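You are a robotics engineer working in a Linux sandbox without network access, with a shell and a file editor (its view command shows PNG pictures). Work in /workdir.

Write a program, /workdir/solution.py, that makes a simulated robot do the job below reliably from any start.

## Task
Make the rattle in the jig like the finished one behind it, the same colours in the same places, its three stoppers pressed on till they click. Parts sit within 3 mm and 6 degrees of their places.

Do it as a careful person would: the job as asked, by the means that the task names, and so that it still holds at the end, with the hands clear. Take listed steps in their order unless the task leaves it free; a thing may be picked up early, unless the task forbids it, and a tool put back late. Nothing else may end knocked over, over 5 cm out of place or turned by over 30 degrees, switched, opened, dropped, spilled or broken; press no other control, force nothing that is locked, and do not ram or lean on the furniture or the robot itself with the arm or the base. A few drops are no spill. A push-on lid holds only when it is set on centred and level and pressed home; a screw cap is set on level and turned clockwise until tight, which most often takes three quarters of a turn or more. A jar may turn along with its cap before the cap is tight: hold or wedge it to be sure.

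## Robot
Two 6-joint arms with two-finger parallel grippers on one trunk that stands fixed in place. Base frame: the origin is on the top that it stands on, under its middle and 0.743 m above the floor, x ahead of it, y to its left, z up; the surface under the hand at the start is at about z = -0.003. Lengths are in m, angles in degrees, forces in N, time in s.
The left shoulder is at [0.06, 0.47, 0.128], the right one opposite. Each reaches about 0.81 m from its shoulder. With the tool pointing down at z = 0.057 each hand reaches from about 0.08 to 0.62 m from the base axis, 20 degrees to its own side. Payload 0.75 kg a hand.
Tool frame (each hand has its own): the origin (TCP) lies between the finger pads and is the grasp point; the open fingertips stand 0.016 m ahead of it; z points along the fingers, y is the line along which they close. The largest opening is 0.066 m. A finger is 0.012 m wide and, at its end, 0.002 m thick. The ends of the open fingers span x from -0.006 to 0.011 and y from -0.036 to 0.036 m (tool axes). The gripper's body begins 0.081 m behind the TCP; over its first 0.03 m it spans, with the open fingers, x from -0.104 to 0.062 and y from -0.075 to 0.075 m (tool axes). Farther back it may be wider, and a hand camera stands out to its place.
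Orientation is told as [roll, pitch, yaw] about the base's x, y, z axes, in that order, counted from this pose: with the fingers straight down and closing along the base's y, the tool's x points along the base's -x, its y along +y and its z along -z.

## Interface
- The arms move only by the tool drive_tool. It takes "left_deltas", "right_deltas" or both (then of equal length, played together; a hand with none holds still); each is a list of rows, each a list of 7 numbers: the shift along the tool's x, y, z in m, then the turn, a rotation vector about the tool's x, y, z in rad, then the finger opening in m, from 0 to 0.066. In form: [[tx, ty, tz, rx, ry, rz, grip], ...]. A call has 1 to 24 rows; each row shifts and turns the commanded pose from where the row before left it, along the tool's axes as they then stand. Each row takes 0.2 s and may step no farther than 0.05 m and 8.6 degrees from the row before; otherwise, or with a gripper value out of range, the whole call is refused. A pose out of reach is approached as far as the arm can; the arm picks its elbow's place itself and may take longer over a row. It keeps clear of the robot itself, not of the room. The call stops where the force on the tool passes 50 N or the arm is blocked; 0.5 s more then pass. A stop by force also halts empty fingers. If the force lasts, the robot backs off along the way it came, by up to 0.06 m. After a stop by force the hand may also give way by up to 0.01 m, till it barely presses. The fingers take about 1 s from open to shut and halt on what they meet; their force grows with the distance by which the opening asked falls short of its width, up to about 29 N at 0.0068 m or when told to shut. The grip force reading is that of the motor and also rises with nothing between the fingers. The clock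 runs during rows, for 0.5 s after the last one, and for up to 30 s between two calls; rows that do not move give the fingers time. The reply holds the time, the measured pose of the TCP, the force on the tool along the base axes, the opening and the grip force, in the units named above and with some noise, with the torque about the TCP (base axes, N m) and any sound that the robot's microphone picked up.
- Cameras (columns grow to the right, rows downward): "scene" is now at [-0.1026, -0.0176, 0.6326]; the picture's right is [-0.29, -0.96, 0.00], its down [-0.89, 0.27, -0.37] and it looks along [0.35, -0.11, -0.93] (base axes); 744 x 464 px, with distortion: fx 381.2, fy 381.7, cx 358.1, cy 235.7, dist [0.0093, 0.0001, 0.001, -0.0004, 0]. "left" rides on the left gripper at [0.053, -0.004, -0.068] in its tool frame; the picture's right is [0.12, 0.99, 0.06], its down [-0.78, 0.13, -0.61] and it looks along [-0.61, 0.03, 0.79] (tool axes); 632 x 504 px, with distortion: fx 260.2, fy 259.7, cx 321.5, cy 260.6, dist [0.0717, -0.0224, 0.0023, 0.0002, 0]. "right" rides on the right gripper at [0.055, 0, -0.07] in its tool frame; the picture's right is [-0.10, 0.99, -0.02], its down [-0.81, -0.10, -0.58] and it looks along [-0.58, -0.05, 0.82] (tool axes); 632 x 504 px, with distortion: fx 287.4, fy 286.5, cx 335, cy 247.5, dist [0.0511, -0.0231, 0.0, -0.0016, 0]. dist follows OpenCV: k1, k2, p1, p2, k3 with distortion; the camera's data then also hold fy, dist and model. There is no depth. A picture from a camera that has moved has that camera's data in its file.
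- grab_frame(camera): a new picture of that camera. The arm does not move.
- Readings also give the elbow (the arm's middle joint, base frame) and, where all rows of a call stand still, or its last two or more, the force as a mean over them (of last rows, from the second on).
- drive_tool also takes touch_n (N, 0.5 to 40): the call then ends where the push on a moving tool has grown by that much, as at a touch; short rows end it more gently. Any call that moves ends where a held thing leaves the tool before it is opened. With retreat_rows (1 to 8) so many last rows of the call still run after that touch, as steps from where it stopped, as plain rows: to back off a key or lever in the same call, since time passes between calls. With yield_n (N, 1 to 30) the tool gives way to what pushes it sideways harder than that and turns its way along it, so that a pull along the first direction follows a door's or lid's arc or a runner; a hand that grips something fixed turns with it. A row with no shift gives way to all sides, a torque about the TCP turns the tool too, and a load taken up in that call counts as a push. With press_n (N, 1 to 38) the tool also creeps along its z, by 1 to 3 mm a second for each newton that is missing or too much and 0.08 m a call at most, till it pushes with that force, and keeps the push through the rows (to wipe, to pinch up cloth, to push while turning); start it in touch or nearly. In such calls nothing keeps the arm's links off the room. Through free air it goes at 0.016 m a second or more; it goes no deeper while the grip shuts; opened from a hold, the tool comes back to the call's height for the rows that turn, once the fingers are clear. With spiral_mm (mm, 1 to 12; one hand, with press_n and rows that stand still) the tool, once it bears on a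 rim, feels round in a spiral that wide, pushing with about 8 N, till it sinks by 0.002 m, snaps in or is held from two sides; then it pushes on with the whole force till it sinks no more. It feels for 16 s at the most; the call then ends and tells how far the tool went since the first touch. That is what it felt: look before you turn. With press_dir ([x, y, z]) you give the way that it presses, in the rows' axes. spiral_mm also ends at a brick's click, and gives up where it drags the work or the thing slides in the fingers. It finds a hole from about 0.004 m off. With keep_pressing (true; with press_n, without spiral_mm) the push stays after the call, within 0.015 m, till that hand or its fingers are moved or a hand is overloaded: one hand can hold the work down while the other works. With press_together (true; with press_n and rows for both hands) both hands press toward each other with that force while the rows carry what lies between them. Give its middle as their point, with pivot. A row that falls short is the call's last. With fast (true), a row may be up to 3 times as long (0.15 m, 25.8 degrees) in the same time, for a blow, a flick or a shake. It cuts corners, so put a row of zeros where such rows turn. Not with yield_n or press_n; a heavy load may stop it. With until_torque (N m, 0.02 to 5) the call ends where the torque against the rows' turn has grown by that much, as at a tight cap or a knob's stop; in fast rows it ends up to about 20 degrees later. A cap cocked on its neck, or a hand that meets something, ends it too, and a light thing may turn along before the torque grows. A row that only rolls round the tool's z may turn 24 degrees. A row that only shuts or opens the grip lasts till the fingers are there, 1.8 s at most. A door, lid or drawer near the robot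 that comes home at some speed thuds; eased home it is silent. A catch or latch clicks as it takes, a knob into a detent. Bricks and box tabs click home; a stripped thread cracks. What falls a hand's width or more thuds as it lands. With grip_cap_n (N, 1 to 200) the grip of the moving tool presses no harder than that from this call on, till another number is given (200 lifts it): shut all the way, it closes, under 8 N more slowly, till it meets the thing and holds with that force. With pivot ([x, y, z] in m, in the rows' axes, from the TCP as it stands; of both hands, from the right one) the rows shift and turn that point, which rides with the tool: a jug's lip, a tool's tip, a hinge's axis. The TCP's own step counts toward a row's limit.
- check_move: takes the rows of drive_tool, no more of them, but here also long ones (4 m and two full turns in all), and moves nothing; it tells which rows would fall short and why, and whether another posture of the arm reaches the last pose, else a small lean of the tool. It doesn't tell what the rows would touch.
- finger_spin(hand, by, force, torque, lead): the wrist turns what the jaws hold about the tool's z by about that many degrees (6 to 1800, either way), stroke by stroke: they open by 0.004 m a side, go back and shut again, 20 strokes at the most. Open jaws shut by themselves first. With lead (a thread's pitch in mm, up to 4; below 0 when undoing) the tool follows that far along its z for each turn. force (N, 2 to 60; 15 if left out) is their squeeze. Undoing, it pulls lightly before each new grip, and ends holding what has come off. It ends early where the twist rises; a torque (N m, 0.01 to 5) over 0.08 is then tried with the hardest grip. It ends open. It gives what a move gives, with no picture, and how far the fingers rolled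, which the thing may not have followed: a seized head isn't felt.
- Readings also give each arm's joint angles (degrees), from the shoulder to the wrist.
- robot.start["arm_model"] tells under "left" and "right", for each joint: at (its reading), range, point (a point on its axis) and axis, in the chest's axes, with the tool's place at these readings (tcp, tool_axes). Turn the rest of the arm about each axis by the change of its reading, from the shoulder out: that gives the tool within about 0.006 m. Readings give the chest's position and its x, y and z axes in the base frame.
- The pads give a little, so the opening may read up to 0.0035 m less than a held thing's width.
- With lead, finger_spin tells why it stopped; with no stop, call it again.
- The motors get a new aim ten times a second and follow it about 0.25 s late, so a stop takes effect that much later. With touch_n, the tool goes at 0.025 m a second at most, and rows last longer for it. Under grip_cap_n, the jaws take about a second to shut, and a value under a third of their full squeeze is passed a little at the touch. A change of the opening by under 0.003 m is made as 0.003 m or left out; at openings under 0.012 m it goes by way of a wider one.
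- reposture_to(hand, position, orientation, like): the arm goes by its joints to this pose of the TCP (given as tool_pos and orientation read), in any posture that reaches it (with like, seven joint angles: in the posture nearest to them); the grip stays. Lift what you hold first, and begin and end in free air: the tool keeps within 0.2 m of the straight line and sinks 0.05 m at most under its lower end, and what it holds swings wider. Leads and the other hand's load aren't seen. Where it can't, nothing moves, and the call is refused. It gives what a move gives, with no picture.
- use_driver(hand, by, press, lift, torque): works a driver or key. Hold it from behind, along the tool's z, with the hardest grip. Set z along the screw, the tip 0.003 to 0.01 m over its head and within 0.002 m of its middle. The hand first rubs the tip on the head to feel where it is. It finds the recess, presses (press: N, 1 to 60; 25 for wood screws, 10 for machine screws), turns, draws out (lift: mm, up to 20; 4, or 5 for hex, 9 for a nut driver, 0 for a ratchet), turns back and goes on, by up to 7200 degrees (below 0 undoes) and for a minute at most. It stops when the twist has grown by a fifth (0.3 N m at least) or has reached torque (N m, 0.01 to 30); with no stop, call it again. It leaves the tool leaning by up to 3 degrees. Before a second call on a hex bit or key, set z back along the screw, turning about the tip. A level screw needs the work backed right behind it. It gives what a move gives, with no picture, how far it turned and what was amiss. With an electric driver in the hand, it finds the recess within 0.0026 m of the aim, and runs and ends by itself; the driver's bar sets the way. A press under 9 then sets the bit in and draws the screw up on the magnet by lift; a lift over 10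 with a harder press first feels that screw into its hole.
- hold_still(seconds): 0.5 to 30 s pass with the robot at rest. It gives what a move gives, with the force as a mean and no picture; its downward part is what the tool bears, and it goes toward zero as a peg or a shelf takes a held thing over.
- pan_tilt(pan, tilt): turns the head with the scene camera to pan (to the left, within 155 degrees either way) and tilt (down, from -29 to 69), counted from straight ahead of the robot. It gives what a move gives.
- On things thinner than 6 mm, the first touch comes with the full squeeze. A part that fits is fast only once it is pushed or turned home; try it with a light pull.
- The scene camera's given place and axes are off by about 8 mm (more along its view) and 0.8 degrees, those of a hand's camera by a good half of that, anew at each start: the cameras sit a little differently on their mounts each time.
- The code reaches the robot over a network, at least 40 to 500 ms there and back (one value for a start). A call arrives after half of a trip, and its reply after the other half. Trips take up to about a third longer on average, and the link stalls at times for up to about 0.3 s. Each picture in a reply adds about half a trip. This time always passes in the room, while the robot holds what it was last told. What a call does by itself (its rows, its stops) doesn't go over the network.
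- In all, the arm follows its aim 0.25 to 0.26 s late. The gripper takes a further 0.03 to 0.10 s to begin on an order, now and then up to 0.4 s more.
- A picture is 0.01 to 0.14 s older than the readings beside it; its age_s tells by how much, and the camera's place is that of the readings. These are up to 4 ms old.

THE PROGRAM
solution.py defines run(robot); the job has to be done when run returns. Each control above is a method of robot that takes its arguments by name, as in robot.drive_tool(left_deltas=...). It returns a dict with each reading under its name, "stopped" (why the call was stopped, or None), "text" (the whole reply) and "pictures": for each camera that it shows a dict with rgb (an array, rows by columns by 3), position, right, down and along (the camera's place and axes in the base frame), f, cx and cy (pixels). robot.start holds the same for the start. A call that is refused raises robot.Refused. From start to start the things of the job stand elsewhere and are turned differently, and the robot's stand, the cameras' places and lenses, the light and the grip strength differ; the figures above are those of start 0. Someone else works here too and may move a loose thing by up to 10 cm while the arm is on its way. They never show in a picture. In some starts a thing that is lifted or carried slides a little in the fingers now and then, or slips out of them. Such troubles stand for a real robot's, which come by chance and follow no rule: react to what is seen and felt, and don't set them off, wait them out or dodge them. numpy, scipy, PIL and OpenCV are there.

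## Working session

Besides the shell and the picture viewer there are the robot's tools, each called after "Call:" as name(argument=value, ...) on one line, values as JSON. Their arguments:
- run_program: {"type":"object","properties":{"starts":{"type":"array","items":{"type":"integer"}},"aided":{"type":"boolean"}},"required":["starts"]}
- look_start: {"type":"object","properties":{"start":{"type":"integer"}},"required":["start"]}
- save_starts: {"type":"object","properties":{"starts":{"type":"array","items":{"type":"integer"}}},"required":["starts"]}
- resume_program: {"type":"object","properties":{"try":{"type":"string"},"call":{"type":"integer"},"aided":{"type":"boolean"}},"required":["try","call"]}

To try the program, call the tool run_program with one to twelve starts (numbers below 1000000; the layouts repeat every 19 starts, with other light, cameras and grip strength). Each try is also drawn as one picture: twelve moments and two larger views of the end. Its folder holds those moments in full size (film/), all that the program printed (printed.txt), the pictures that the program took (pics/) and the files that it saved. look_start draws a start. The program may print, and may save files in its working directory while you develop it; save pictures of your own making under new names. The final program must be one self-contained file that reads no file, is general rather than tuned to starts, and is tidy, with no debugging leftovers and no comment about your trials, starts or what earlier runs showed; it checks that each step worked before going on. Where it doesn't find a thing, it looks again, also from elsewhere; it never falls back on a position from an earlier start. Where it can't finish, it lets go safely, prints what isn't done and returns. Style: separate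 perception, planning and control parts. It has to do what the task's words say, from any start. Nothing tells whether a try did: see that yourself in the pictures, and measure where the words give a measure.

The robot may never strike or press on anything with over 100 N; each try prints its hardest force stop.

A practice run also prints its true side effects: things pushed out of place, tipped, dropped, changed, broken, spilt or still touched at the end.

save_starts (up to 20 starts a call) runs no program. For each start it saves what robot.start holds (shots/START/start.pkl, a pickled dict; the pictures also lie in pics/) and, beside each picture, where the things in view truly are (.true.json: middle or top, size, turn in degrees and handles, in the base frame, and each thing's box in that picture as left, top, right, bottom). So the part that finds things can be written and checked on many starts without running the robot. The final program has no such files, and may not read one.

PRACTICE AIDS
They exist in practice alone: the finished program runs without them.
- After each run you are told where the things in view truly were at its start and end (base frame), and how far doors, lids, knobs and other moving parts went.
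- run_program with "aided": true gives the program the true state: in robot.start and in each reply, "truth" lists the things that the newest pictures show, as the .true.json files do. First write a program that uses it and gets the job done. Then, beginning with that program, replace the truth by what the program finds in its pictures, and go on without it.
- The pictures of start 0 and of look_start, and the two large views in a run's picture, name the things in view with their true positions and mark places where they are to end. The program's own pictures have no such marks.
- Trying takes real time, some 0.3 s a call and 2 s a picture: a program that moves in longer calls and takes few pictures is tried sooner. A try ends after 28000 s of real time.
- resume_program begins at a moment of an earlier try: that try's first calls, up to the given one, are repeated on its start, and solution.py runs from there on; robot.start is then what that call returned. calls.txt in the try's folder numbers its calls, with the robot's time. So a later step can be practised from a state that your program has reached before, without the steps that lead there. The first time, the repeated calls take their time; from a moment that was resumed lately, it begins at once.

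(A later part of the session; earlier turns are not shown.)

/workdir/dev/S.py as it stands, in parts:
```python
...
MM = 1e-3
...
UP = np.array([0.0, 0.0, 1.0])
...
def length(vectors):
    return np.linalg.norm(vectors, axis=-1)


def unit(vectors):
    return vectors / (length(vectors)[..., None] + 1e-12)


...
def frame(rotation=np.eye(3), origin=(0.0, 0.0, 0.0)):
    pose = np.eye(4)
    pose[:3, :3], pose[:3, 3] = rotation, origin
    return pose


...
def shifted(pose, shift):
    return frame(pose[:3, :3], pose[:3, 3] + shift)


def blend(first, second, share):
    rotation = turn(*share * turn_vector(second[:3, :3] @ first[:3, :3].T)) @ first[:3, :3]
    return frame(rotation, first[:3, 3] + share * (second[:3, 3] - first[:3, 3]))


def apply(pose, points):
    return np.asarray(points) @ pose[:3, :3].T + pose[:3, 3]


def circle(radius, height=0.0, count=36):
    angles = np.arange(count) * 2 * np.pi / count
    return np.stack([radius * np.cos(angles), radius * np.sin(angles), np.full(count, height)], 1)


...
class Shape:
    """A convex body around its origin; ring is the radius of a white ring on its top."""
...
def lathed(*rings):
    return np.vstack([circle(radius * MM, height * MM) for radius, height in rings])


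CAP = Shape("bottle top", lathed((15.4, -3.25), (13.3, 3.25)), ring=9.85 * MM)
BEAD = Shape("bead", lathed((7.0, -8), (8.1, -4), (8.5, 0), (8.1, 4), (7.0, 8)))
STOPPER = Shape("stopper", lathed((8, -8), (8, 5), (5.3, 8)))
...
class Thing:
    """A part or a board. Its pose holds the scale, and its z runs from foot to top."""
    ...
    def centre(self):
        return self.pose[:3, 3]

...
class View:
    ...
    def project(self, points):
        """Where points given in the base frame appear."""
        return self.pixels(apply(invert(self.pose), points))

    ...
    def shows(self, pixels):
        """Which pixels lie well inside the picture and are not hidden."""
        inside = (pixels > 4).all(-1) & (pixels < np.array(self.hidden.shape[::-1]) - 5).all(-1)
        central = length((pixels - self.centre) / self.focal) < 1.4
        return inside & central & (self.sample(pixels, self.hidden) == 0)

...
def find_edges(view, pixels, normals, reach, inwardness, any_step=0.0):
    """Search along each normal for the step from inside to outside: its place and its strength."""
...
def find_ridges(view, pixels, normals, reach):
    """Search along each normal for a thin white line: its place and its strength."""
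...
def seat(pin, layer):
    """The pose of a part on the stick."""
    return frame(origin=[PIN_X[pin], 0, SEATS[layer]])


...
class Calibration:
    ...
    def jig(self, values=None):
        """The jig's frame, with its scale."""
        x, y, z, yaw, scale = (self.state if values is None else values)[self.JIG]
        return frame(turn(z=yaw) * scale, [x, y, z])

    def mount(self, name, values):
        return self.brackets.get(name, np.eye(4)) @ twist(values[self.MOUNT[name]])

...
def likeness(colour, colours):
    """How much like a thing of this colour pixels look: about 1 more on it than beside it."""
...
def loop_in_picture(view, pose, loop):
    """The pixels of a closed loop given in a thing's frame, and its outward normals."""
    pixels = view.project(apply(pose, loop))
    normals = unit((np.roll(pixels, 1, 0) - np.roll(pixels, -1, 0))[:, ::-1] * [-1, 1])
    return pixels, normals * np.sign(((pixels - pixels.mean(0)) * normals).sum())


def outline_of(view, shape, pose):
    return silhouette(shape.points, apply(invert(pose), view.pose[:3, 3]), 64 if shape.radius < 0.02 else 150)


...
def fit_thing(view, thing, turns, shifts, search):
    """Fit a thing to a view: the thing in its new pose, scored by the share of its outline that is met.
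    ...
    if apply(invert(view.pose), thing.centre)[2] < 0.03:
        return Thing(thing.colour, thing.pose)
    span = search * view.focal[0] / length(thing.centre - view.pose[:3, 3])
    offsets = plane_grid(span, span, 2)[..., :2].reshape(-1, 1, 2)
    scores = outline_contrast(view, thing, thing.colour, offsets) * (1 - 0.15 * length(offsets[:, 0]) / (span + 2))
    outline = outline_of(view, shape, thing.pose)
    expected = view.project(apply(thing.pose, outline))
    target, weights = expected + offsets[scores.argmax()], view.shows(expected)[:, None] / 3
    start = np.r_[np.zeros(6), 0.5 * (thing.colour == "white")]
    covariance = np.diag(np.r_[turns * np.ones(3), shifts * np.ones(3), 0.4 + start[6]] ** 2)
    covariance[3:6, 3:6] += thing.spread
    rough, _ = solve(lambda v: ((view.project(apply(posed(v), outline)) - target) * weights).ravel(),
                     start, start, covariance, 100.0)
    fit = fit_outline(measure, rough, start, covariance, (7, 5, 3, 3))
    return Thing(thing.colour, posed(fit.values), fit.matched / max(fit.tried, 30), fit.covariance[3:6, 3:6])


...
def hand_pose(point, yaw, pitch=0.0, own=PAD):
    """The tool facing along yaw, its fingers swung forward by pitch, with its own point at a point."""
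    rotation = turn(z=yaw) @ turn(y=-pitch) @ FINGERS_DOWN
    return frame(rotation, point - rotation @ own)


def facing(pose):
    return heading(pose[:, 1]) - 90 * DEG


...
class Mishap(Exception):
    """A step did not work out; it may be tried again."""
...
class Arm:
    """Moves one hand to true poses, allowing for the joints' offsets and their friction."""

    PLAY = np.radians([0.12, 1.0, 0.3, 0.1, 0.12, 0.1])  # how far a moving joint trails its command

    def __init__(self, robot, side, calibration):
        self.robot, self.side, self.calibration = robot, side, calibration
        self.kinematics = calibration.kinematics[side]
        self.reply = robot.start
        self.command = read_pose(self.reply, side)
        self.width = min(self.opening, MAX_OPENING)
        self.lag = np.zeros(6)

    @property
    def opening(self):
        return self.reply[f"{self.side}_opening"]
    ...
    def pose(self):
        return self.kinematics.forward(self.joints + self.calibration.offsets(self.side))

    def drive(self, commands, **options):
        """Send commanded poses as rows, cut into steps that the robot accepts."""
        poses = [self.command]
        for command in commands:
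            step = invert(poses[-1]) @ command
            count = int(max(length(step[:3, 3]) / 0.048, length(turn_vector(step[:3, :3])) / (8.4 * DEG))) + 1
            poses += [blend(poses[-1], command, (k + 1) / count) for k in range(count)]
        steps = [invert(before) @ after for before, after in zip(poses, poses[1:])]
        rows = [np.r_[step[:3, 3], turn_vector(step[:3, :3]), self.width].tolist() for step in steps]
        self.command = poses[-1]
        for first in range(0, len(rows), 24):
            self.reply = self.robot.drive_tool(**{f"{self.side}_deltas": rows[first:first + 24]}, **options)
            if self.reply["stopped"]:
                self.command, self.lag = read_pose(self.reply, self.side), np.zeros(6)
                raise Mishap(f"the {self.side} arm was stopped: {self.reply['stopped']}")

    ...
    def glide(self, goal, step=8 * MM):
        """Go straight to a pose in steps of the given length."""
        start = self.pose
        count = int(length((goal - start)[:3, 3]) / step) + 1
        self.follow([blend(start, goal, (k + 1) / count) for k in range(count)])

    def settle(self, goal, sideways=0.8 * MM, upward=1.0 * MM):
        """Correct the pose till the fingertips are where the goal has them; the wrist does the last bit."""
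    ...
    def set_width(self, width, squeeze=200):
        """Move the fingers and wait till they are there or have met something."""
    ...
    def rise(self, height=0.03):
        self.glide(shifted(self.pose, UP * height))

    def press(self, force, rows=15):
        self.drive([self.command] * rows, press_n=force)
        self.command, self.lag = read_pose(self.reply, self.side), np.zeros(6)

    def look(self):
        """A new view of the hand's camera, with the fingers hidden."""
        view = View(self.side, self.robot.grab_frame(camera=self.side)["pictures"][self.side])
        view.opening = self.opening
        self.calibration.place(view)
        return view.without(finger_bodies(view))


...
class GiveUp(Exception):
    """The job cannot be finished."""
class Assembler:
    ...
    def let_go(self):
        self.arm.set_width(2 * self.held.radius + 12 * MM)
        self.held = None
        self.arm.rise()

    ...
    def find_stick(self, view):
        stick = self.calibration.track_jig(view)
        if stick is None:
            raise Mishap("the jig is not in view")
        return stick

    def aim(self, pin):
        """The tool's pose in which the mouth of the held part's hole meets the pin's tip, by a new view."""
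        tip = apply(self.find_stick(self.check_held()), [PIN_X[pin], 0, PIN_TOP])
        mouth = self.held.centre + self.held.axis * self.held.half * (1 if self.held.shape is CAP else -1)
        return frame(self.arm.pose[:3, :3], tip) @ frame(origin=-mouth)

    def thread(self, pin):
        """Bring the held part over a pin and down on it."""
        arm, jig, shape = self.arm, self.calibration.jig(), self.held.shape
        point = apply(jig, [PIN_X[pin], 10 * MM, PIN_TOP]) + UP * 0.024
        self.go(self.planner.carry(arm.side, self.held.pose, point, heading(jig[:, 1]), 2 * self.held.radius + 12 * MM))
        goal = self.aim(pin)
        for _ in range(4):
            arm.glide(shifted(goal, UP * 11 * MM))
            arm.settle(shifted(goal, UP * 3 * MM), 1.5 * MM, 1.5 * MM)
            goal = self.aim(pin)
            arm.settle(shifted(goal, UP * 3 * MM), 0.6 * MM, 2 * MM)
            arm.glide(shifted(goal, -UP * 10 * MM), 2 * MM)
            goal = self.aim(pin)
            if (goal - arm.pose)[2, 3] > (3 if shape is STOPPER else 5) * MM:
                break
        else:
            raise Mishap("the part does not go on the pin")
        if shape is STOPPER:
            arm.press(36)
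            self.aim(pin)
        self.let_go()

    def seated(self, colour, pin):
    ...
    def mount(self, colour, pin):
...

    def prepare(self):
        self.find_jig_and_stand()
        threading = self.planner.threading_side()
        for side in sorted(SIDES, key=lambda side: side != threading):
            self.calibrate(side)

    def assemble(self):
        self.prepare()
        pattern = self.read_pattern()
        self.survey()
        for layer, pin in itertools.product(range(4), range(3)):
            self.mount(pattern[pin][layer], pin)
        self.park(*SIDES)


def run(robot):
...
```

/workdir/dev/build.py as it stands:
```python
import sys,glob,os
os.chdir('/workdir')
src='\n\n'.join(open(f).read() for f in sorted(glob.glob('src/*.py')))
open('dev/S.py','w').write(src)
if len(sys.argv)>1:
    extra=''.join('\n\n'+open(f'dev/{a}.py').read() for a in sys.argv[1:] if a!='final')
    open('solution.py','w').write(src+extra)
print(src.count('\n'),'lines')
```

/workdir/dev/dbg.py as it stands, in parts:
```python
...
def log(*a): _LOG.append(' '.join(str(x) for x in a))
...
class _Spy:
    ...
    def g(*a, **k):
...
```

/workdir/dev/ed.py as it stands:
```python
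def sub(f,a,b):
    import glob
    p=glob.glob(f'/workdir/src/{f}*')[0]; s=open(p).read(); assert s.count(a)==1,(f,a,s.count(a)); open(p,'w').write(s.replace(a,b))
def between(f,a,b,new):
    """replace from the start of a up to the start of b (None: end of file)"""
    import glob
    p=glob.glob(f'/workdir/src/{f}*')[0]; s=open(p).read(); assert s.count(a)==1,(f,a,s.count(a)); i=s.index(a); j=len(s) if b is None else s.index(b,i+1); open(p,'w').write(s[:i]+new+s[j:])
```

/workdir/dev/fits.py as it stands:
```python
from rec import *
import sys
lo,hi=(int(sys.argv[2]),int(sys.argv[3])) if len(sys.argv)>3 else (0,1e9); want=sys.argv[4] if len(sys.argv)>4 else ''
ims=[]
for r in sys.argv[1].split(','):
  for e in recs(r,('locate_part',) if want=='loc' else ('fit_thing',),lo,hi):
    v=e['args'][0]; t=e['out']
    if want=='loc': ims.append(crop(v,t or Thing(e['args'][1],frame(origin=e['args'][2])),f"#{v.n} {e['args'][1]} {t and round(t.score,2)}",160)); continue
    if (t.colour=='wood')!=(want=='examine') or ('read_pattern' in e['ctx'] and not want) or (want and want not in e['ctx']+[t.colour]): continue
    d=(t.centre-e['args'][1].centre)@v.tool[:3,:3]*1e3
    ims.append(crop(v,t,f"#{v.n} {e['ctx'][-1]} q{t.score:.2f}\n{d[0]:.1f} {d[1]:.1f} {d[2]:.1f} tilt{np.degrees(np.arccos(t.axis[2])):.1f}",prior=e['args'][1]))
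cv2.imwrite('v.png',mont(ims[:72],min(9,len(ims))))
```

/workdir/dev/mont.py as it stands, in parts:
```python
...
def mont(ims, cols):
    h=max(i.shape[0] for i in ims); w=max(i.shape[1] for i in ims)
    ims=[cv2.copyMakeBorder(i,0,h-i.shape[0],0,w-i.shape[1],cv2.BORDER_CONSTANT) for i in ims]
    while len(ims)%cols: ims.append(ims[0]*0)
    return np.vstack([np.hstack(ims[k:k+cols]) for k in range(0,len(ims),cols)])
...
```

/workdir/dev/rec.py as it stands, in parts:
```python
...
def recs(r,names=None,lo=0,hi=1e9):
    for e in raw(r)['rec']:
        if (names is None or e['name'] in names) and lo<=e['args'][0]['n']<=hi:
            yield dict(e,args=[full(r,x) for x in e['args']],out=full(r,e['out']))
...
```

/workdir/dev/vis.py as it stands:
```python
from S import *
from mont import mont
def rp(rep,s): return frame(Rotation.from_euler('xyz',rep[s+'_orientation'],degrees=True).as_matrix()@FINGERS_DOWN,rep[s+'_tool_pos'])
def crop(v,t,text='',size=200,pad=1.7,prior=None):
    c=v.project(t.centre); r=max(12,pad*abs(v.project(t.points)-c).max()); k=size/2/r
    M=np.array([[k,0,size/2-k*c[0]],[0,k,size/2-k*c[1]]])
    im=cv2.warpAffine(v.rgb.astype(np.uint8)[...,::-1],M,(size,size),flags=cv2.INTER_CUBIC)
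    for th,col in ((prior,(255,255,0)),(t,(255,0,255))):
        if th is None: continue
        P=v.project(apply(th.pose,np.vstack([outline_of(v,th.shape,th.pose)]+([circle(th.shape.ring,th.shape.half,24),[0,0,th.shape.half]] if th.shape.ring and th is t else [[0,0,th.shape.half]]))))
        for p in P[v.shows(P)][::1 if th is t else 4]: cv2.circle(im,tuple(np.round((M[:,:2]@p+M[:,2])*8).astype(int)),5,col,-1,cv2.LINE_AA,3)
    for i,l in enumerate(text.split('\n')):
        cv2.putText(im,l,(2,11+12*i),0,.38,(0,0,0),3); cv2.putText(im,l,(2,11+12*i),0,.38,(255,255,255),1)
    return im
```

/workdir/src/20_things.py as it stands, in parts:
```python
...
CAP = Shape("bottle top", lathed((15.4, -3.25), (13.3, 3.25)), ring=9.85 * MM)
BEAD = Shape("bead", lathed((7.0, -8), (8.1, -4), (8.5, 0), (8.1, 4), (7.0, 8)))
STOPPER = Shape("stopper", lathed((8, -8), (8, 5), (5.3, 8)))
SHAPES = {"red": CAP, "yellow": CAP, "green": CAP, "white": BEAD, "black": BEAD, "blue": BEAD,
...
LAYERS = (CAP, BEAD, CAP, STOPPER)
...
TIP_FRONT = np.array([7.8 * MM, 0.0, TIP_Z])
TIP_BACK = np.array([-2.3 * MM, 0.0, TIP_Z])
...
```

```bash
cd /workdir && cat > dev/lg.py <<'E'
import sys,re
a,b=sys.argv[1].split(':'); lo,hi=int(sys.argv[2]),int(sys.argv[3]); skip=sys.argv[4] if len(sys.argv)>4 else 'miss|>check|>find_stick|find_stick|^ *check_held|^ *aim |>aim|>sight|^ *sight|viewpoint|>go|>let_go'
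n=0
for l in open(f'/workdir/runs/{int(a):03d}_start{b}/log.txt'):
    m=re.match(r'\s+#(\d+)',l) or re.search(r'view(\d+)',l)
    if m: n=max(n,int(m.group(1)))
    if lo<=n<=hi and not re.search(skip,l):
        l=re.sub(r' +',' ',l.strip()).replace('[ ','[').replace(' ]',']')
        l=re.sub(r'^(fit_thing view\d+) <.*?> ->',r'\1',l); l=re.sub(r'wob\[\S+ \S+ \S+','wob[',l)
        print(l[:330])
E
python3 dev/lg.py 12:14 108 125; grep -h -B1 TEXT runs/012_start{3,7}/log.txt | cut -c1-500; cd dev; python3 fits.py 12:14 0 200
```

```text
fit_thing view108 <orange [297.6 -432.3 18.1] ax[0.2 0. 57.3] q0.89> 57/64 sw-0.16 0.0s
#109 t164 r n1 [293.6 -430.3 44.4] [1.9, -0.5, 68.4] F [1.6, -1.7, 5.1] w30.4>29.9/0.0
#110 t165 r n1 [292.8 -431.4 43.8] [1.8, -0.1, 68.4] F [2.3, -0.6, 2.3] w30.4>29.9/0.0
#111 t166 r n4 [292.5 -431.4 31.5] [1.6, -0.6, 67.9] F [1.3, 0.1, 6.6] w30.4>29.9/0.1
fit_thing view112 <orange [297.8 -431.9 17.8] ax[-0.3 0.1 57.3] q0.84> 54/64 sw-0.19 0.0s
#113 t168 r n3 [292.9 -430.3 30.4] [1.7, -0.9, 67.9] F [5.6, 0.2, 9.6] w9.4>15.4/28.3 {'grip_cap_n': 200}
#114 t170 r n3 [292.9 -430.3 30.4] [1.7, -0.9, 67.9] F [6.3, 0.6, 9.2] w9.4>15.4/27.7 {'grip_cap_n': 200}
#115 t171 r n4 [292.6 -431.3 63.7] [0.9, -1.0, 68.1] F [0.6, 0.9, -8.8] w9.4>15.4/27.9
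fit_thing view116 <orange [297.2 -432.8 51.] ax[-1.9 -0.6 57.3] q0.90> 28/31 sw-0.13 0.0s
held <orange [3. -0.1 12.2] ax[1. 0.8 -57.3] q0.90>
>thread 0
carry right [3. -0.1 12.2]y67t[1. 0.9] -> [298.4 -49.9 98.2]y5t[-1. 0.8] 0.0s
#117 t176 r n16 [298.7 -57.7 96.] [-0.1, 2.1, 5.5] F [-8.4, -14.4, -3.8] w9.4>15.4/28.1
fit_thing view118 <orange [294.1 -50.9 81.4] ax[-1.4 0.8 57.3] q0.90> 27/30 sw-0.02 0.0s
held <orange [3.1 -0.1 12.3] ax[1.5 0.6 -57.3] q0.90>
learn_from_jig view118 -> [287.8 -72.5 -3.1]y-86t[-0.1 0.1] 330/381 wob[ -0.1 0. -0.4 -0. 1.3 0.] tab-2.8 s1.028 0.1s
aim-pose [-8.1 0.3 -11.8]
#119 t178 r n2 [292.6 -56.8 94.6] [-0.4, 2.4, 5.6] F [11.4, 16.5, 0.8] w9.4>15.4/27.7
#120 t178 r n1 [290.8 -57.3 88.5] [0.0, 2.1, 5.6] F [8.6, 15.5, 0.5] w9.4>15.4/27.5
fit_thing view121 <orange [285.9 -50.6 72.9] ax[-1.9 0.8 57.3] q0.90> 27/30 sw-0.03 0.0s
held <orange [3. -0.1 12.4] ax[1.9 0.9 -57.3] q0.90>
learn_from_jig view121 -> [287.8 -72.6 -2.9]y-85t[0. -0.] 282/344 wob[ 0.2 0. -0.1 0.2 1.2 -0.] tab-2.8 s1.028 0.1s
aim-pose [-0.1 -0.3 -3.9]
#122 t181 r n7 [290.3 -57.6 76.7] [0.3, 1.7, 5.7] F [1.9, 3.2, 8.2] w9.4>15.4/28.1
fit_thing view123 <orange [285.5 -50.8 62.4] ax[-2.5 0.6 57.2] q0.90> 27/30 sw-0.00 0.0s
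held <orange [3. -0.1 12.4] ax[2.2 1. -57.2] q0.90>
learn_from_jig view123 -> [287.7 -72.9 -2.9]y-85t[-0.1 -0.] 236/274 wob[ 0.2 0.1 -0.1 0.4 1.1 0.] tab-2.8 s1.028 0.1s
aim-pose [0.3 -0.4 7.9]
#124 t185 r n15 [292.8 -56.2 54.4] [1.7, 0.3, 5.6] F [0.7, -3.8, 41.0] w9.4>11.3/11.4 {'press_n': 36}
TEXT []
fit_thing view125 <orange [288.2 -49.4 39.8] ax[-5.7 1.2 57.] q0.63> 19/23 sw-0.15 0.0s
!! check_held Mishap('the part does not sit in the fingers')
Traceback (most recent call last):
File "solution.py", line 1595, in run
try: _run(_Spy(robot))
~~~~^^^^^^^^^^^^^
File "solution.py", line 1514, in run
Assembler(robot).assemble()
~~~~~~~~~~~~~~~~~~~~~~~~~^^
File "solution.py", line 1612, in _assemble
self.pick(self.find('orange')); self.thread(pin); print(self.seated('orange', pin)); self.calibration.filled[pin] = 4
~~~~~~~~~~~^^^^^
File "solution.py", line 1565, in g
try: r = f(*a, **k)
~^^^^^^^^^
File "solution.py", line 1473, in thread
self.aim(pin)
~~~~~~~~^^^^^
File "solution.py", line 1565, in g
try: r = f(*a, **k)
~^^^^^^^^^
File "solution.py", line 1450, in aim
~~~~~~~~~~~~~~~^^
File "solution.py", line 1565, in g
try: r = f(*a, **k)
~^^^^^^^^^
File "solution.py", line 1400, in check_held
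raise Mishap("the part does not sit in the fingers")
<run_path>.Mishap: the part does not sit in the fingers
    #133 t199 r n15 [284.1 -57.4  62.2] [-5.4, -2.7, 11.2] F [-4.0, -2.9, 39.0] w8.6>14.4/28.2 {'press_n': 36}  {'heard': 'snap'}
      TEXT ['heard: snap']
--
    #160 t240 r n15 [ 291.2 -121.7   47.1] [-0.7, 0.8, 12.4] F [-0.3, -2.6, 42.7] w8.6>11.0/8.3 {'press_n': 36}  {'heard': 'snap'}
      TEXT ['heard: snap']
--
    #139 t217 r n15 [281.3  10.1  55.6] [1.6, -0.2, 6.2] F [1.2, -3.9, 39.0] w10.2>12.5/10.7 {'press_n': 36}  {'heard': 'snap'}
      TEXT ['heard: snap']
```

View /workdir/dev/v.png

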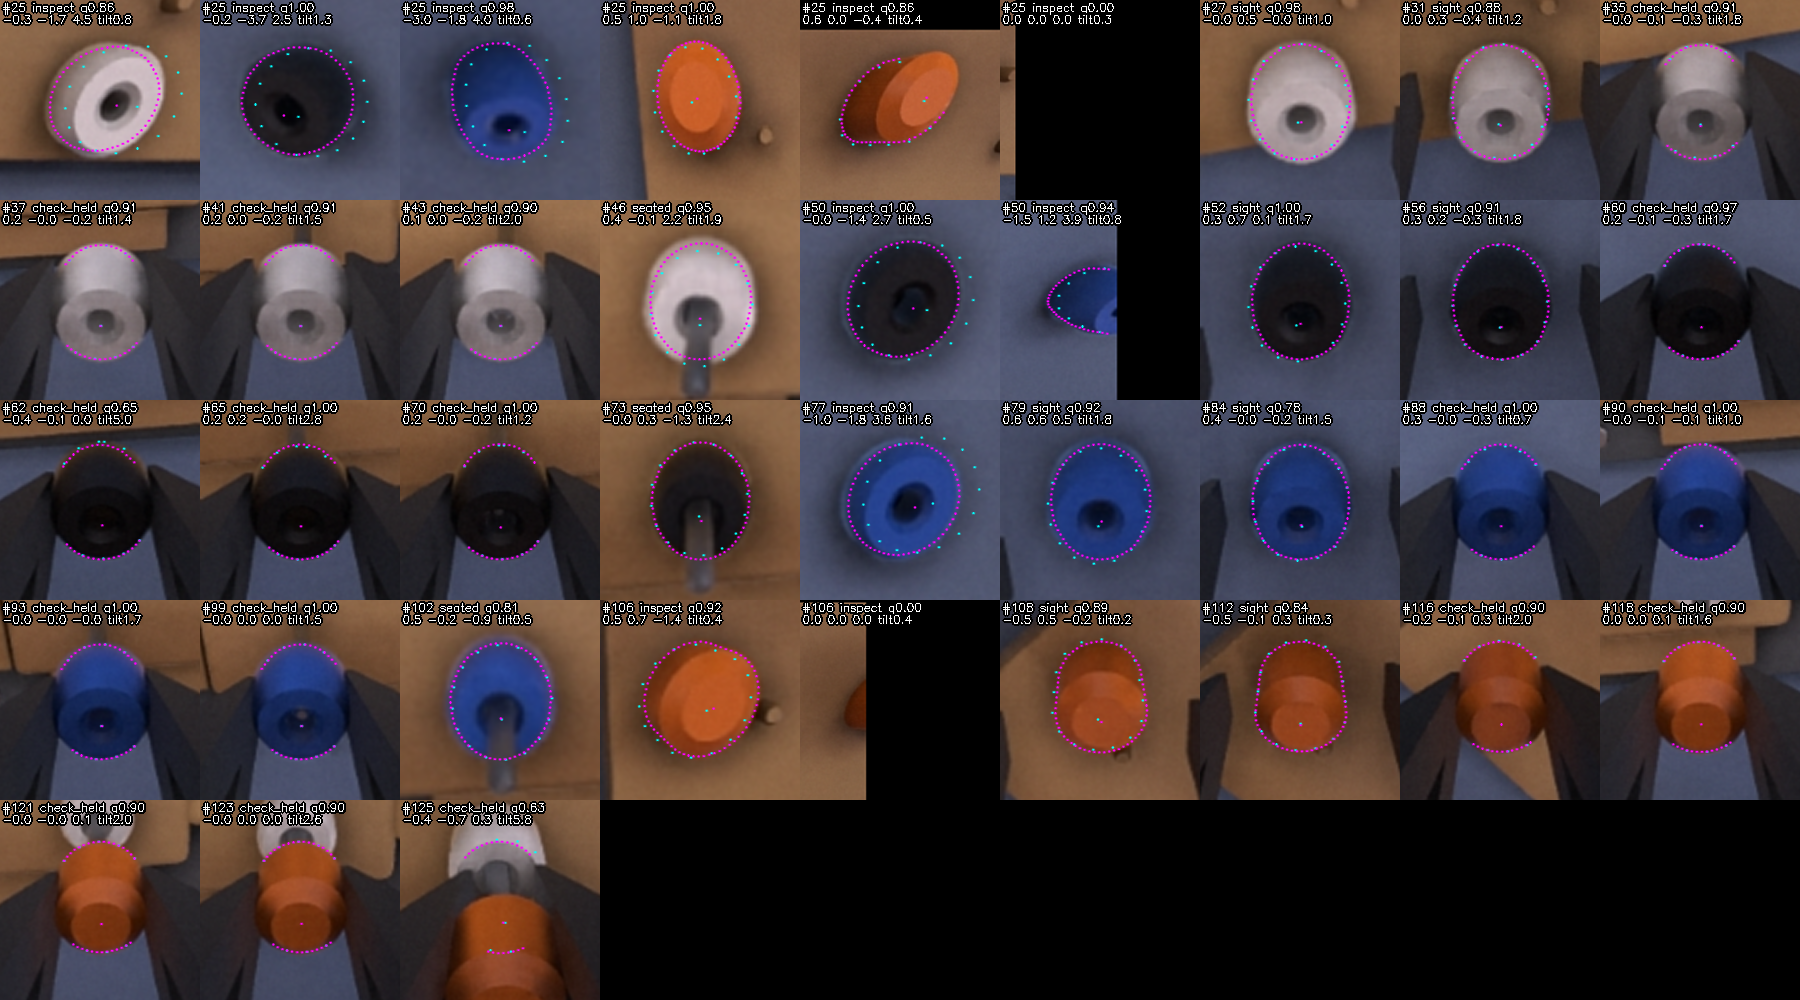

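```bash
cd /workdir/dev && cat > t11.py <<'E'
from rec import *
import S,sys
from scipy.optimize import least_squares
np.set_printoptions(linewidth=200,suppress=True,precision=2)
runs=sys.argv[1].split(',')
def mk(kind,p):
    if kind is BEAD: return Shape('b',lathed((p[0],-p[3]),(p[1],-p[3]/2),(p[2],0),(p[1],p[3]/2),(p[0],p[3])))
    if kind is STOPPER: return Shape('s',lathed((p[0],-p[4]),(p[1],p[2]),(p[3],p[4])))
    return Shape('c',lathed((p[0],-p[3]),(p[1],p[3])),ring=p[2]*MM)
for kind,p0 in ((BEAD,[7,8.1,8.5,8]),(STOPPER,[8,8,5,5.3,8]),(CAP,[15.4,13.3,9.85,3.25])):
    groups=[]
    for r in runs:
        allr=list(recs(r,('fit_thing','locate_part')))
        sights=[e for e in allr if e['ctx'][-1:]==['sight'] and e['out'].shape is kind and e['out'].score>.7]
        for a,b in zip(sights,sights[1:]):
            if not 0<b['args'][0].n-a['args'][0].n<14 or length(a['out'].centre-b['out'].centre)>.005: continue
            t=b['out']; n=a['args'][0].n
            vs={e['args'][0].n:e['args'][0] for e in allr if n-5<=e['args'][0].n<n}
            obs=[]
            for v in list(vs.values())+[a['args'][0],b['args'][0]]:
                f=fit_thing(v,Thing(t.colour,t.pose),1e-3,.002,.004)
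                px,nm=loop_in_picture(v,f.pose,outline_of(v,kind,f.pose))
                found,st=find_edges(v,px,nm,3,lambda c:likeness(t.colour,c),.4); ok=v.shows(px)&(st>.1)
                ring=None
                if kind.ring:
                    px,nm=loop_in_picture(v,f.pose,circle(kind.ring,kind.half,64)); ring,st=find_ridges(v,px,nm,3); ring=ring[v.shows(px)&(st>.1)]
                obs.append((v,found[ok],ring))
            groups.append((t,obs,r))
    if not groups: continue
    groups=groups[:14]
    def dist(P,F):
        d=np.roll(P,-1,0)-P; nm=unit(d[:,::-1]*[1,-1]); nm*=np.sign(((P-P.mean(0))*nm).sum(1))[:,None]
        return ((F[:,None]-P)*nm).sum(-1).max(1)
    def res(x):
        sh=mk(kind,x); k=len(p0); out=[]
        for t,obs,r in groups:
            c=t.centre+x[k:k+3]*MM; sw=x[k+3]; k+=4; out.append([(sw-(t.colour=='white')*.8)/(.5 if t.colour=='white' else .15)])
            for v,F,R in obs:
                w=x[k:k+2]; k+=2; out.append(w/.3); pose=frame(np.eye(3)*length(t.pose[:3,0]),c+v.pose[:3,:2]@w*MM)
                P=v.project(apply(pose,sh.points)); P=P[cv2.convexHull(P.astype(np.float32),returnPoints=False)[:,0]]
                out.append((dist(P,F)-sw)*(.3 if kind.ring else 1))
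                if kind.ring: out.append(dist(v.project(apply(pose,circle(sh.ring,sh.half,90))),R))
        return np.concatenate(out)
    x0=np.r_[p0,np.zeros(sum(4+2*len(g[1]) for g in groups))]
    s=least_squares(res,x0,loss='soft_l1',f_scale=.7,max_nfev=15,diff_step=None)
    print(kind.name,s.x[:len(p0)],'rms',np.std(res(s.x)),len(groups)); k=len(p0)
    for t,obs,r in groups: print('  ',r,t.colour,'z %.1f'%(t.centre[2]*1e3),s.x[k:k+4],s.x[k+4:k+4+2*len(obs)]); k+=4+2*len(obs)
E
time python3 t11.py 12:3,12:14,12:7; cd ..; python3 dev/lg.py 12:3 131 137 | grep '^#'; for s in 3 14 7; do grep learn_from_jig runs/012_start$s/log.txt | tail -1 | cut -c1-200; done
```

```text
bead [7.45 8.5  8.68 7.55] rms 0.678333099538858 9
   12:3 white z 9.4 [ 0.69  0.47 -1.05  1.31] [ 0.19 -0.26  0.14  0.36 -0.08  0.03 -0.38 -0.01]
   12:3 black z 9.9 [ 0.77  0.07 -1.07 -0.15] [ 0.38 -0.29  0.47  0.52 -0.18  0.04 -0.41  0.13]
   12:3 blue z 11.9 [ 0.65  0.36 -1.2  -0.05] [ 0.08 -0.42  0.14  0.31 -0.02 -0.1  -0.34  0.12]
   12:14 white z 20.1 [ 0.47 -0.2  -1.    1.25] [-0.04  0.11 -0.04 -0.54 -0.02 -0.05  0.22  0.18]
   12:14 black z 7.2 [ 0.81 -0.35 -0.95 -0.06] [-0.14  0.47 -0.31  0.    0.14 -0.09  0.31 -0.12]
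   12:14 blue z 7.4 [ 1.09  0.13 -1.28  0.05] [-0.    0.53  0.01  0.02 -0.   -0.06 -0.05 -0.27]
   12:7 white z 6.4 [-0.1   0.01 -0.26  1.18] [ 0.17  0.55 -1.18 -0.    0.03 -0.01  0.01  0.13]
   12:7 black z 7.2 [ 0.49  0.3  -0.81 -0.16] [-0.8  -0.17  0.02  0.63  0.02 -0.17  0.23  0.06]
   12:7 blue z 7.2 [ 0.03  0.88 -1.13  0.03] [-0.08  0.92 -0.32  0.05  0.17 -0.14  0.15 -0.02]
stopper [7.83 7.93 6.65 5.3  6.  ] rms 0.7044741560125496 4
   12:3 orange z 20.3 [-0.21 -0.31 -1.05  0.12] [-0.03 -0.4   0.2   0.21  0.   -0.   -0.21 -0.13]
   12:3 orange z 20.8 [-0.25  0.23 -1.27  0.07] [ 0.14 -0.21  0.48  0.35 -0.17  0.08 -0.11  0.01]
   12:14 orange z 17.8 [-0.13 -0.74 -1.16 -0.02] [-0.21  0.32 -0.49  0.05  0.27 -0.05  0.22  0.15]
   12:7 orange z 16.9 [ 0.4  -0.75 -0.88  0.05] [-0.09  0.55 -0.79  0.05  0.21  0.08  0.39 -0.07]
#131 t195 r n8 [282.8 -57.2 68.6] [-7.4, -1.4, 11.1] F [1.0, 2.2, 9.2] w8.6>14.6/28.0
#133 t199 r n15 [284.1 -57.4 62.2] [-5.4, -2.7, 11.2] F [-4.0, -2.9, 39.0] w8.6>14.4/28.2 {'press_n': 36} {'heard': 'snap'}
#135 t202 r n3 [283.5 -59.7 33.4] [-7.0, -1.5, 11.5] F [0.3, 4.2, 7.7] w27.6>27.1/0.1 {'grip_cap_n': 200}
#136 t203 r n4 [283.2 -64.3 51.3] [-8.4, -0.6, 11.2] F [-0.8, -0.4, -6.7] w27.6>27.4/0.1
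   learn_from_jig  view159 -> [278.3 -74.6  -0.1]y-84t[-0.1  0. ] 200/205 wob[-0.   0.1  0.   0.1 -0.   0.1  0.3  1.   0.2] tab-0.2 s0.976 0.1s
   learn_from_jig  view123 -> [287.7 -72.9  -2.9]y-85t[-0.1 -0. ] 236/274 wob[ 0.   0.1 -0.   0.2  0.1 -0.1  0.4  1.1  0. ] tab-2.8 s1.028 0.1s
   learn_from_jig  view138 -> [279.3 -12.2  -3.5]y-85t[ 0. -0.] 207/263 wob[ 0.  -0.  -0.  -0.  -0.2 -0.1 -0.5  1.1 -0.1] tab-3.4 s1.075 0.1s
real	0m16.808s
user	0m18.830s
sys	0m0.465s
```

```bash
cd /workdir/dev && python3 - <<'E'
from rec import *
ims=[]
for r in ('9:3','9:14'):
    for e in list(recs(r,('fit_thing',),0,45)):
        if 'read_pattern' in e['ctx']:
            ims.append(crop(e['args'][0],e['out'],'',400,3.2))
ims=[ims[1],ims[7]]
for r,ns in (('12:14',(31,84,112)),('12:7',())):
    for e in recs(r,('fit_thing',)):
        if e['args'][0].n in ns or (r=='12:7' and e['ctx'][-1]=='sight' and e['out'].colour!='black' and len(ims)<8 and length(e['out'].centre-e['args'][0].pose[:3,3])<.105): ims.append(crop(e['args'][0],e['out'],'',400,1.2))
cv2.imwrite('v.png',mont(ims,4))
E
```

```text
(no output)
```

View /workdir/dev/v.png

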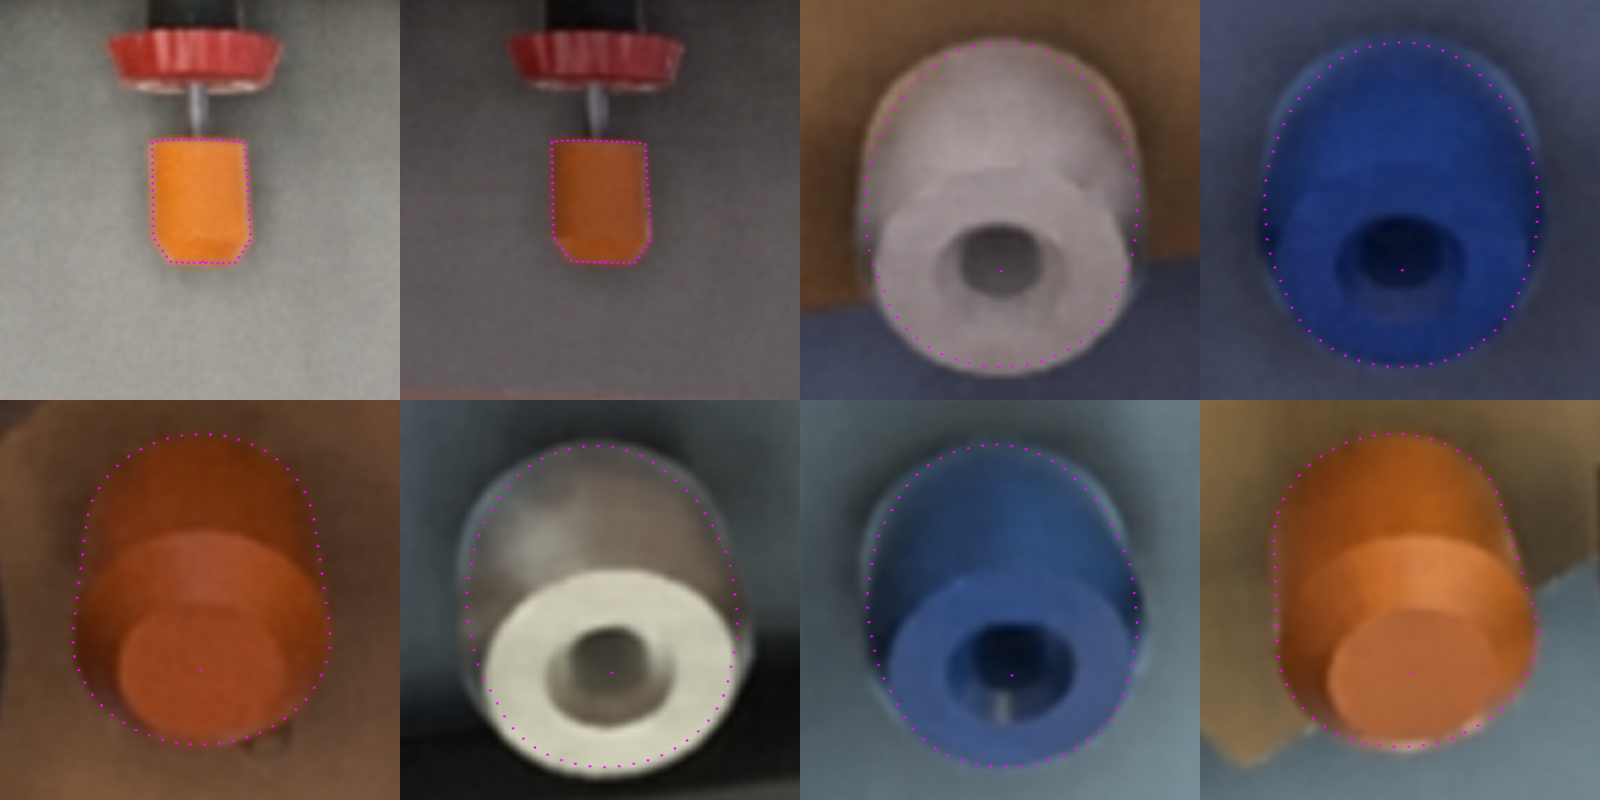

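```bash
cd /workdir/dev && python3 - <<'E'
from ed import *
sub('20','(7.0, -8), (8.1, -4), (8.5, 0), (8.1, 4), (7.0, 8)','(7.1, -8), (8.6, -4), (8.6, 4), (7.1, 8)')
sub('20','(8, -8), (8, 5), (5.3, 8)','(7.9, -8), (8, 4.6), (5, 8)')
sub('34','''start = np.r_[np.zeros(6), 0.5 * (thing.colour == "white")]
    covariance = np.diag(np.r_[turns * np.ones(3), shifts * np.ones(3), 0.4 + start[6]] ** 2)''','''start = np.r_[np.zeros(6), 0.8 * (thing.colour == "white")]
    covariance = np.diag(np.r_[turns * np.ones(3), shifts * np.ones(3), 0.7] ** 2)''')
between('50','    def press','    def look','''    def press(self):
        """Push straight down, ever harder, till there is a click or the push is as hard as it may be."""
        start = self.command
        for depth in np.arange(2.5, 60, 2.5) * MM:
            if self.clicked or self.reply[f"{self.side}_ft_force"][2] > self.HARDEST_PUSH:
                break
            self.drive([shifted(start, -UP * depth)])
        self.drive([blend(self.command, start, share) for share in (0.25, 0.5, 0.75, 1.0)])

''')
sub('50','''trails its command
''','''trails its command
    HARDEST_PUSH = 43.0
''')
sub('50','''        self.lag = np.zeros(6)

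''','''        self.lag = np.zeros(6)
        self.clicked = False

''')
sub('50','''            if self.reply["stopped"]:''','''            self.clicked |= any(sound in str(self.reply.get("heard")) for sound in ("snap", "click"))
            if self.reply["stopped"]:''')
sub('60','''            if (goal - arm.pose)[2, 3] > (3 if shape is STOPPER else 5) * MM:
                break
        else:
            raise Mishap("the part does not go on the pin")
        if shape is STOPPER:
            arm.press(36)
            self.aim(pin)
        self.let_go()
''','''            if (goal - arm.pose)[2, 3] > 4.5 * MM:
                self.let_go()
                return
        raise Mishap("the part does not go on the pin")
''')
sub('60','''arm, jig, shape = self.arm, self.calibration.jig(), self.held.shape
''','''arm, jig = self.arm, self.calibration.jig()
        arm.clicked = False
''')
sub('60','''    def prepare(self):''','''    def press_home(self, pin):
        """Press the stopper on a pin with the shut fingers till it clicks."""
        arm = self.arm
        arm.set_width(0, 10)
        for _ in range(3):
            top = apply(self.find_stick(arm.look()) @ seat(pin, 3), UP * (STOPPER.half + 1.5 * MM))
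            pose = hand_pose(top, facing(arm.pose), own=(TIP_FRONT + TIP_BACK) / 2)
            arm.settle(shifted(pose, UP * 4 * MM), 0.8 * MM, 2 * MM)
            arm.glide(shifted(pose, -UP * 3 * MM), 2 * MM)
            arm.press()
            arm.rise(0.02)
            if arm.clicked:
                return
        raise GiveUp(f"the stopper on pin {pin + 1} did not click")

    def prepare(self):''')
sub('60','''            self.mount(pattern[pin][layer], pin)
''','''            self.mount(pattern[pin][layer], pin)
            if LAYERS[layer] is STOPPER:
                self.press_home(pin)
''')
E
cd .. && python3 dev/build.py dbg
```

```text
1536 lines
```

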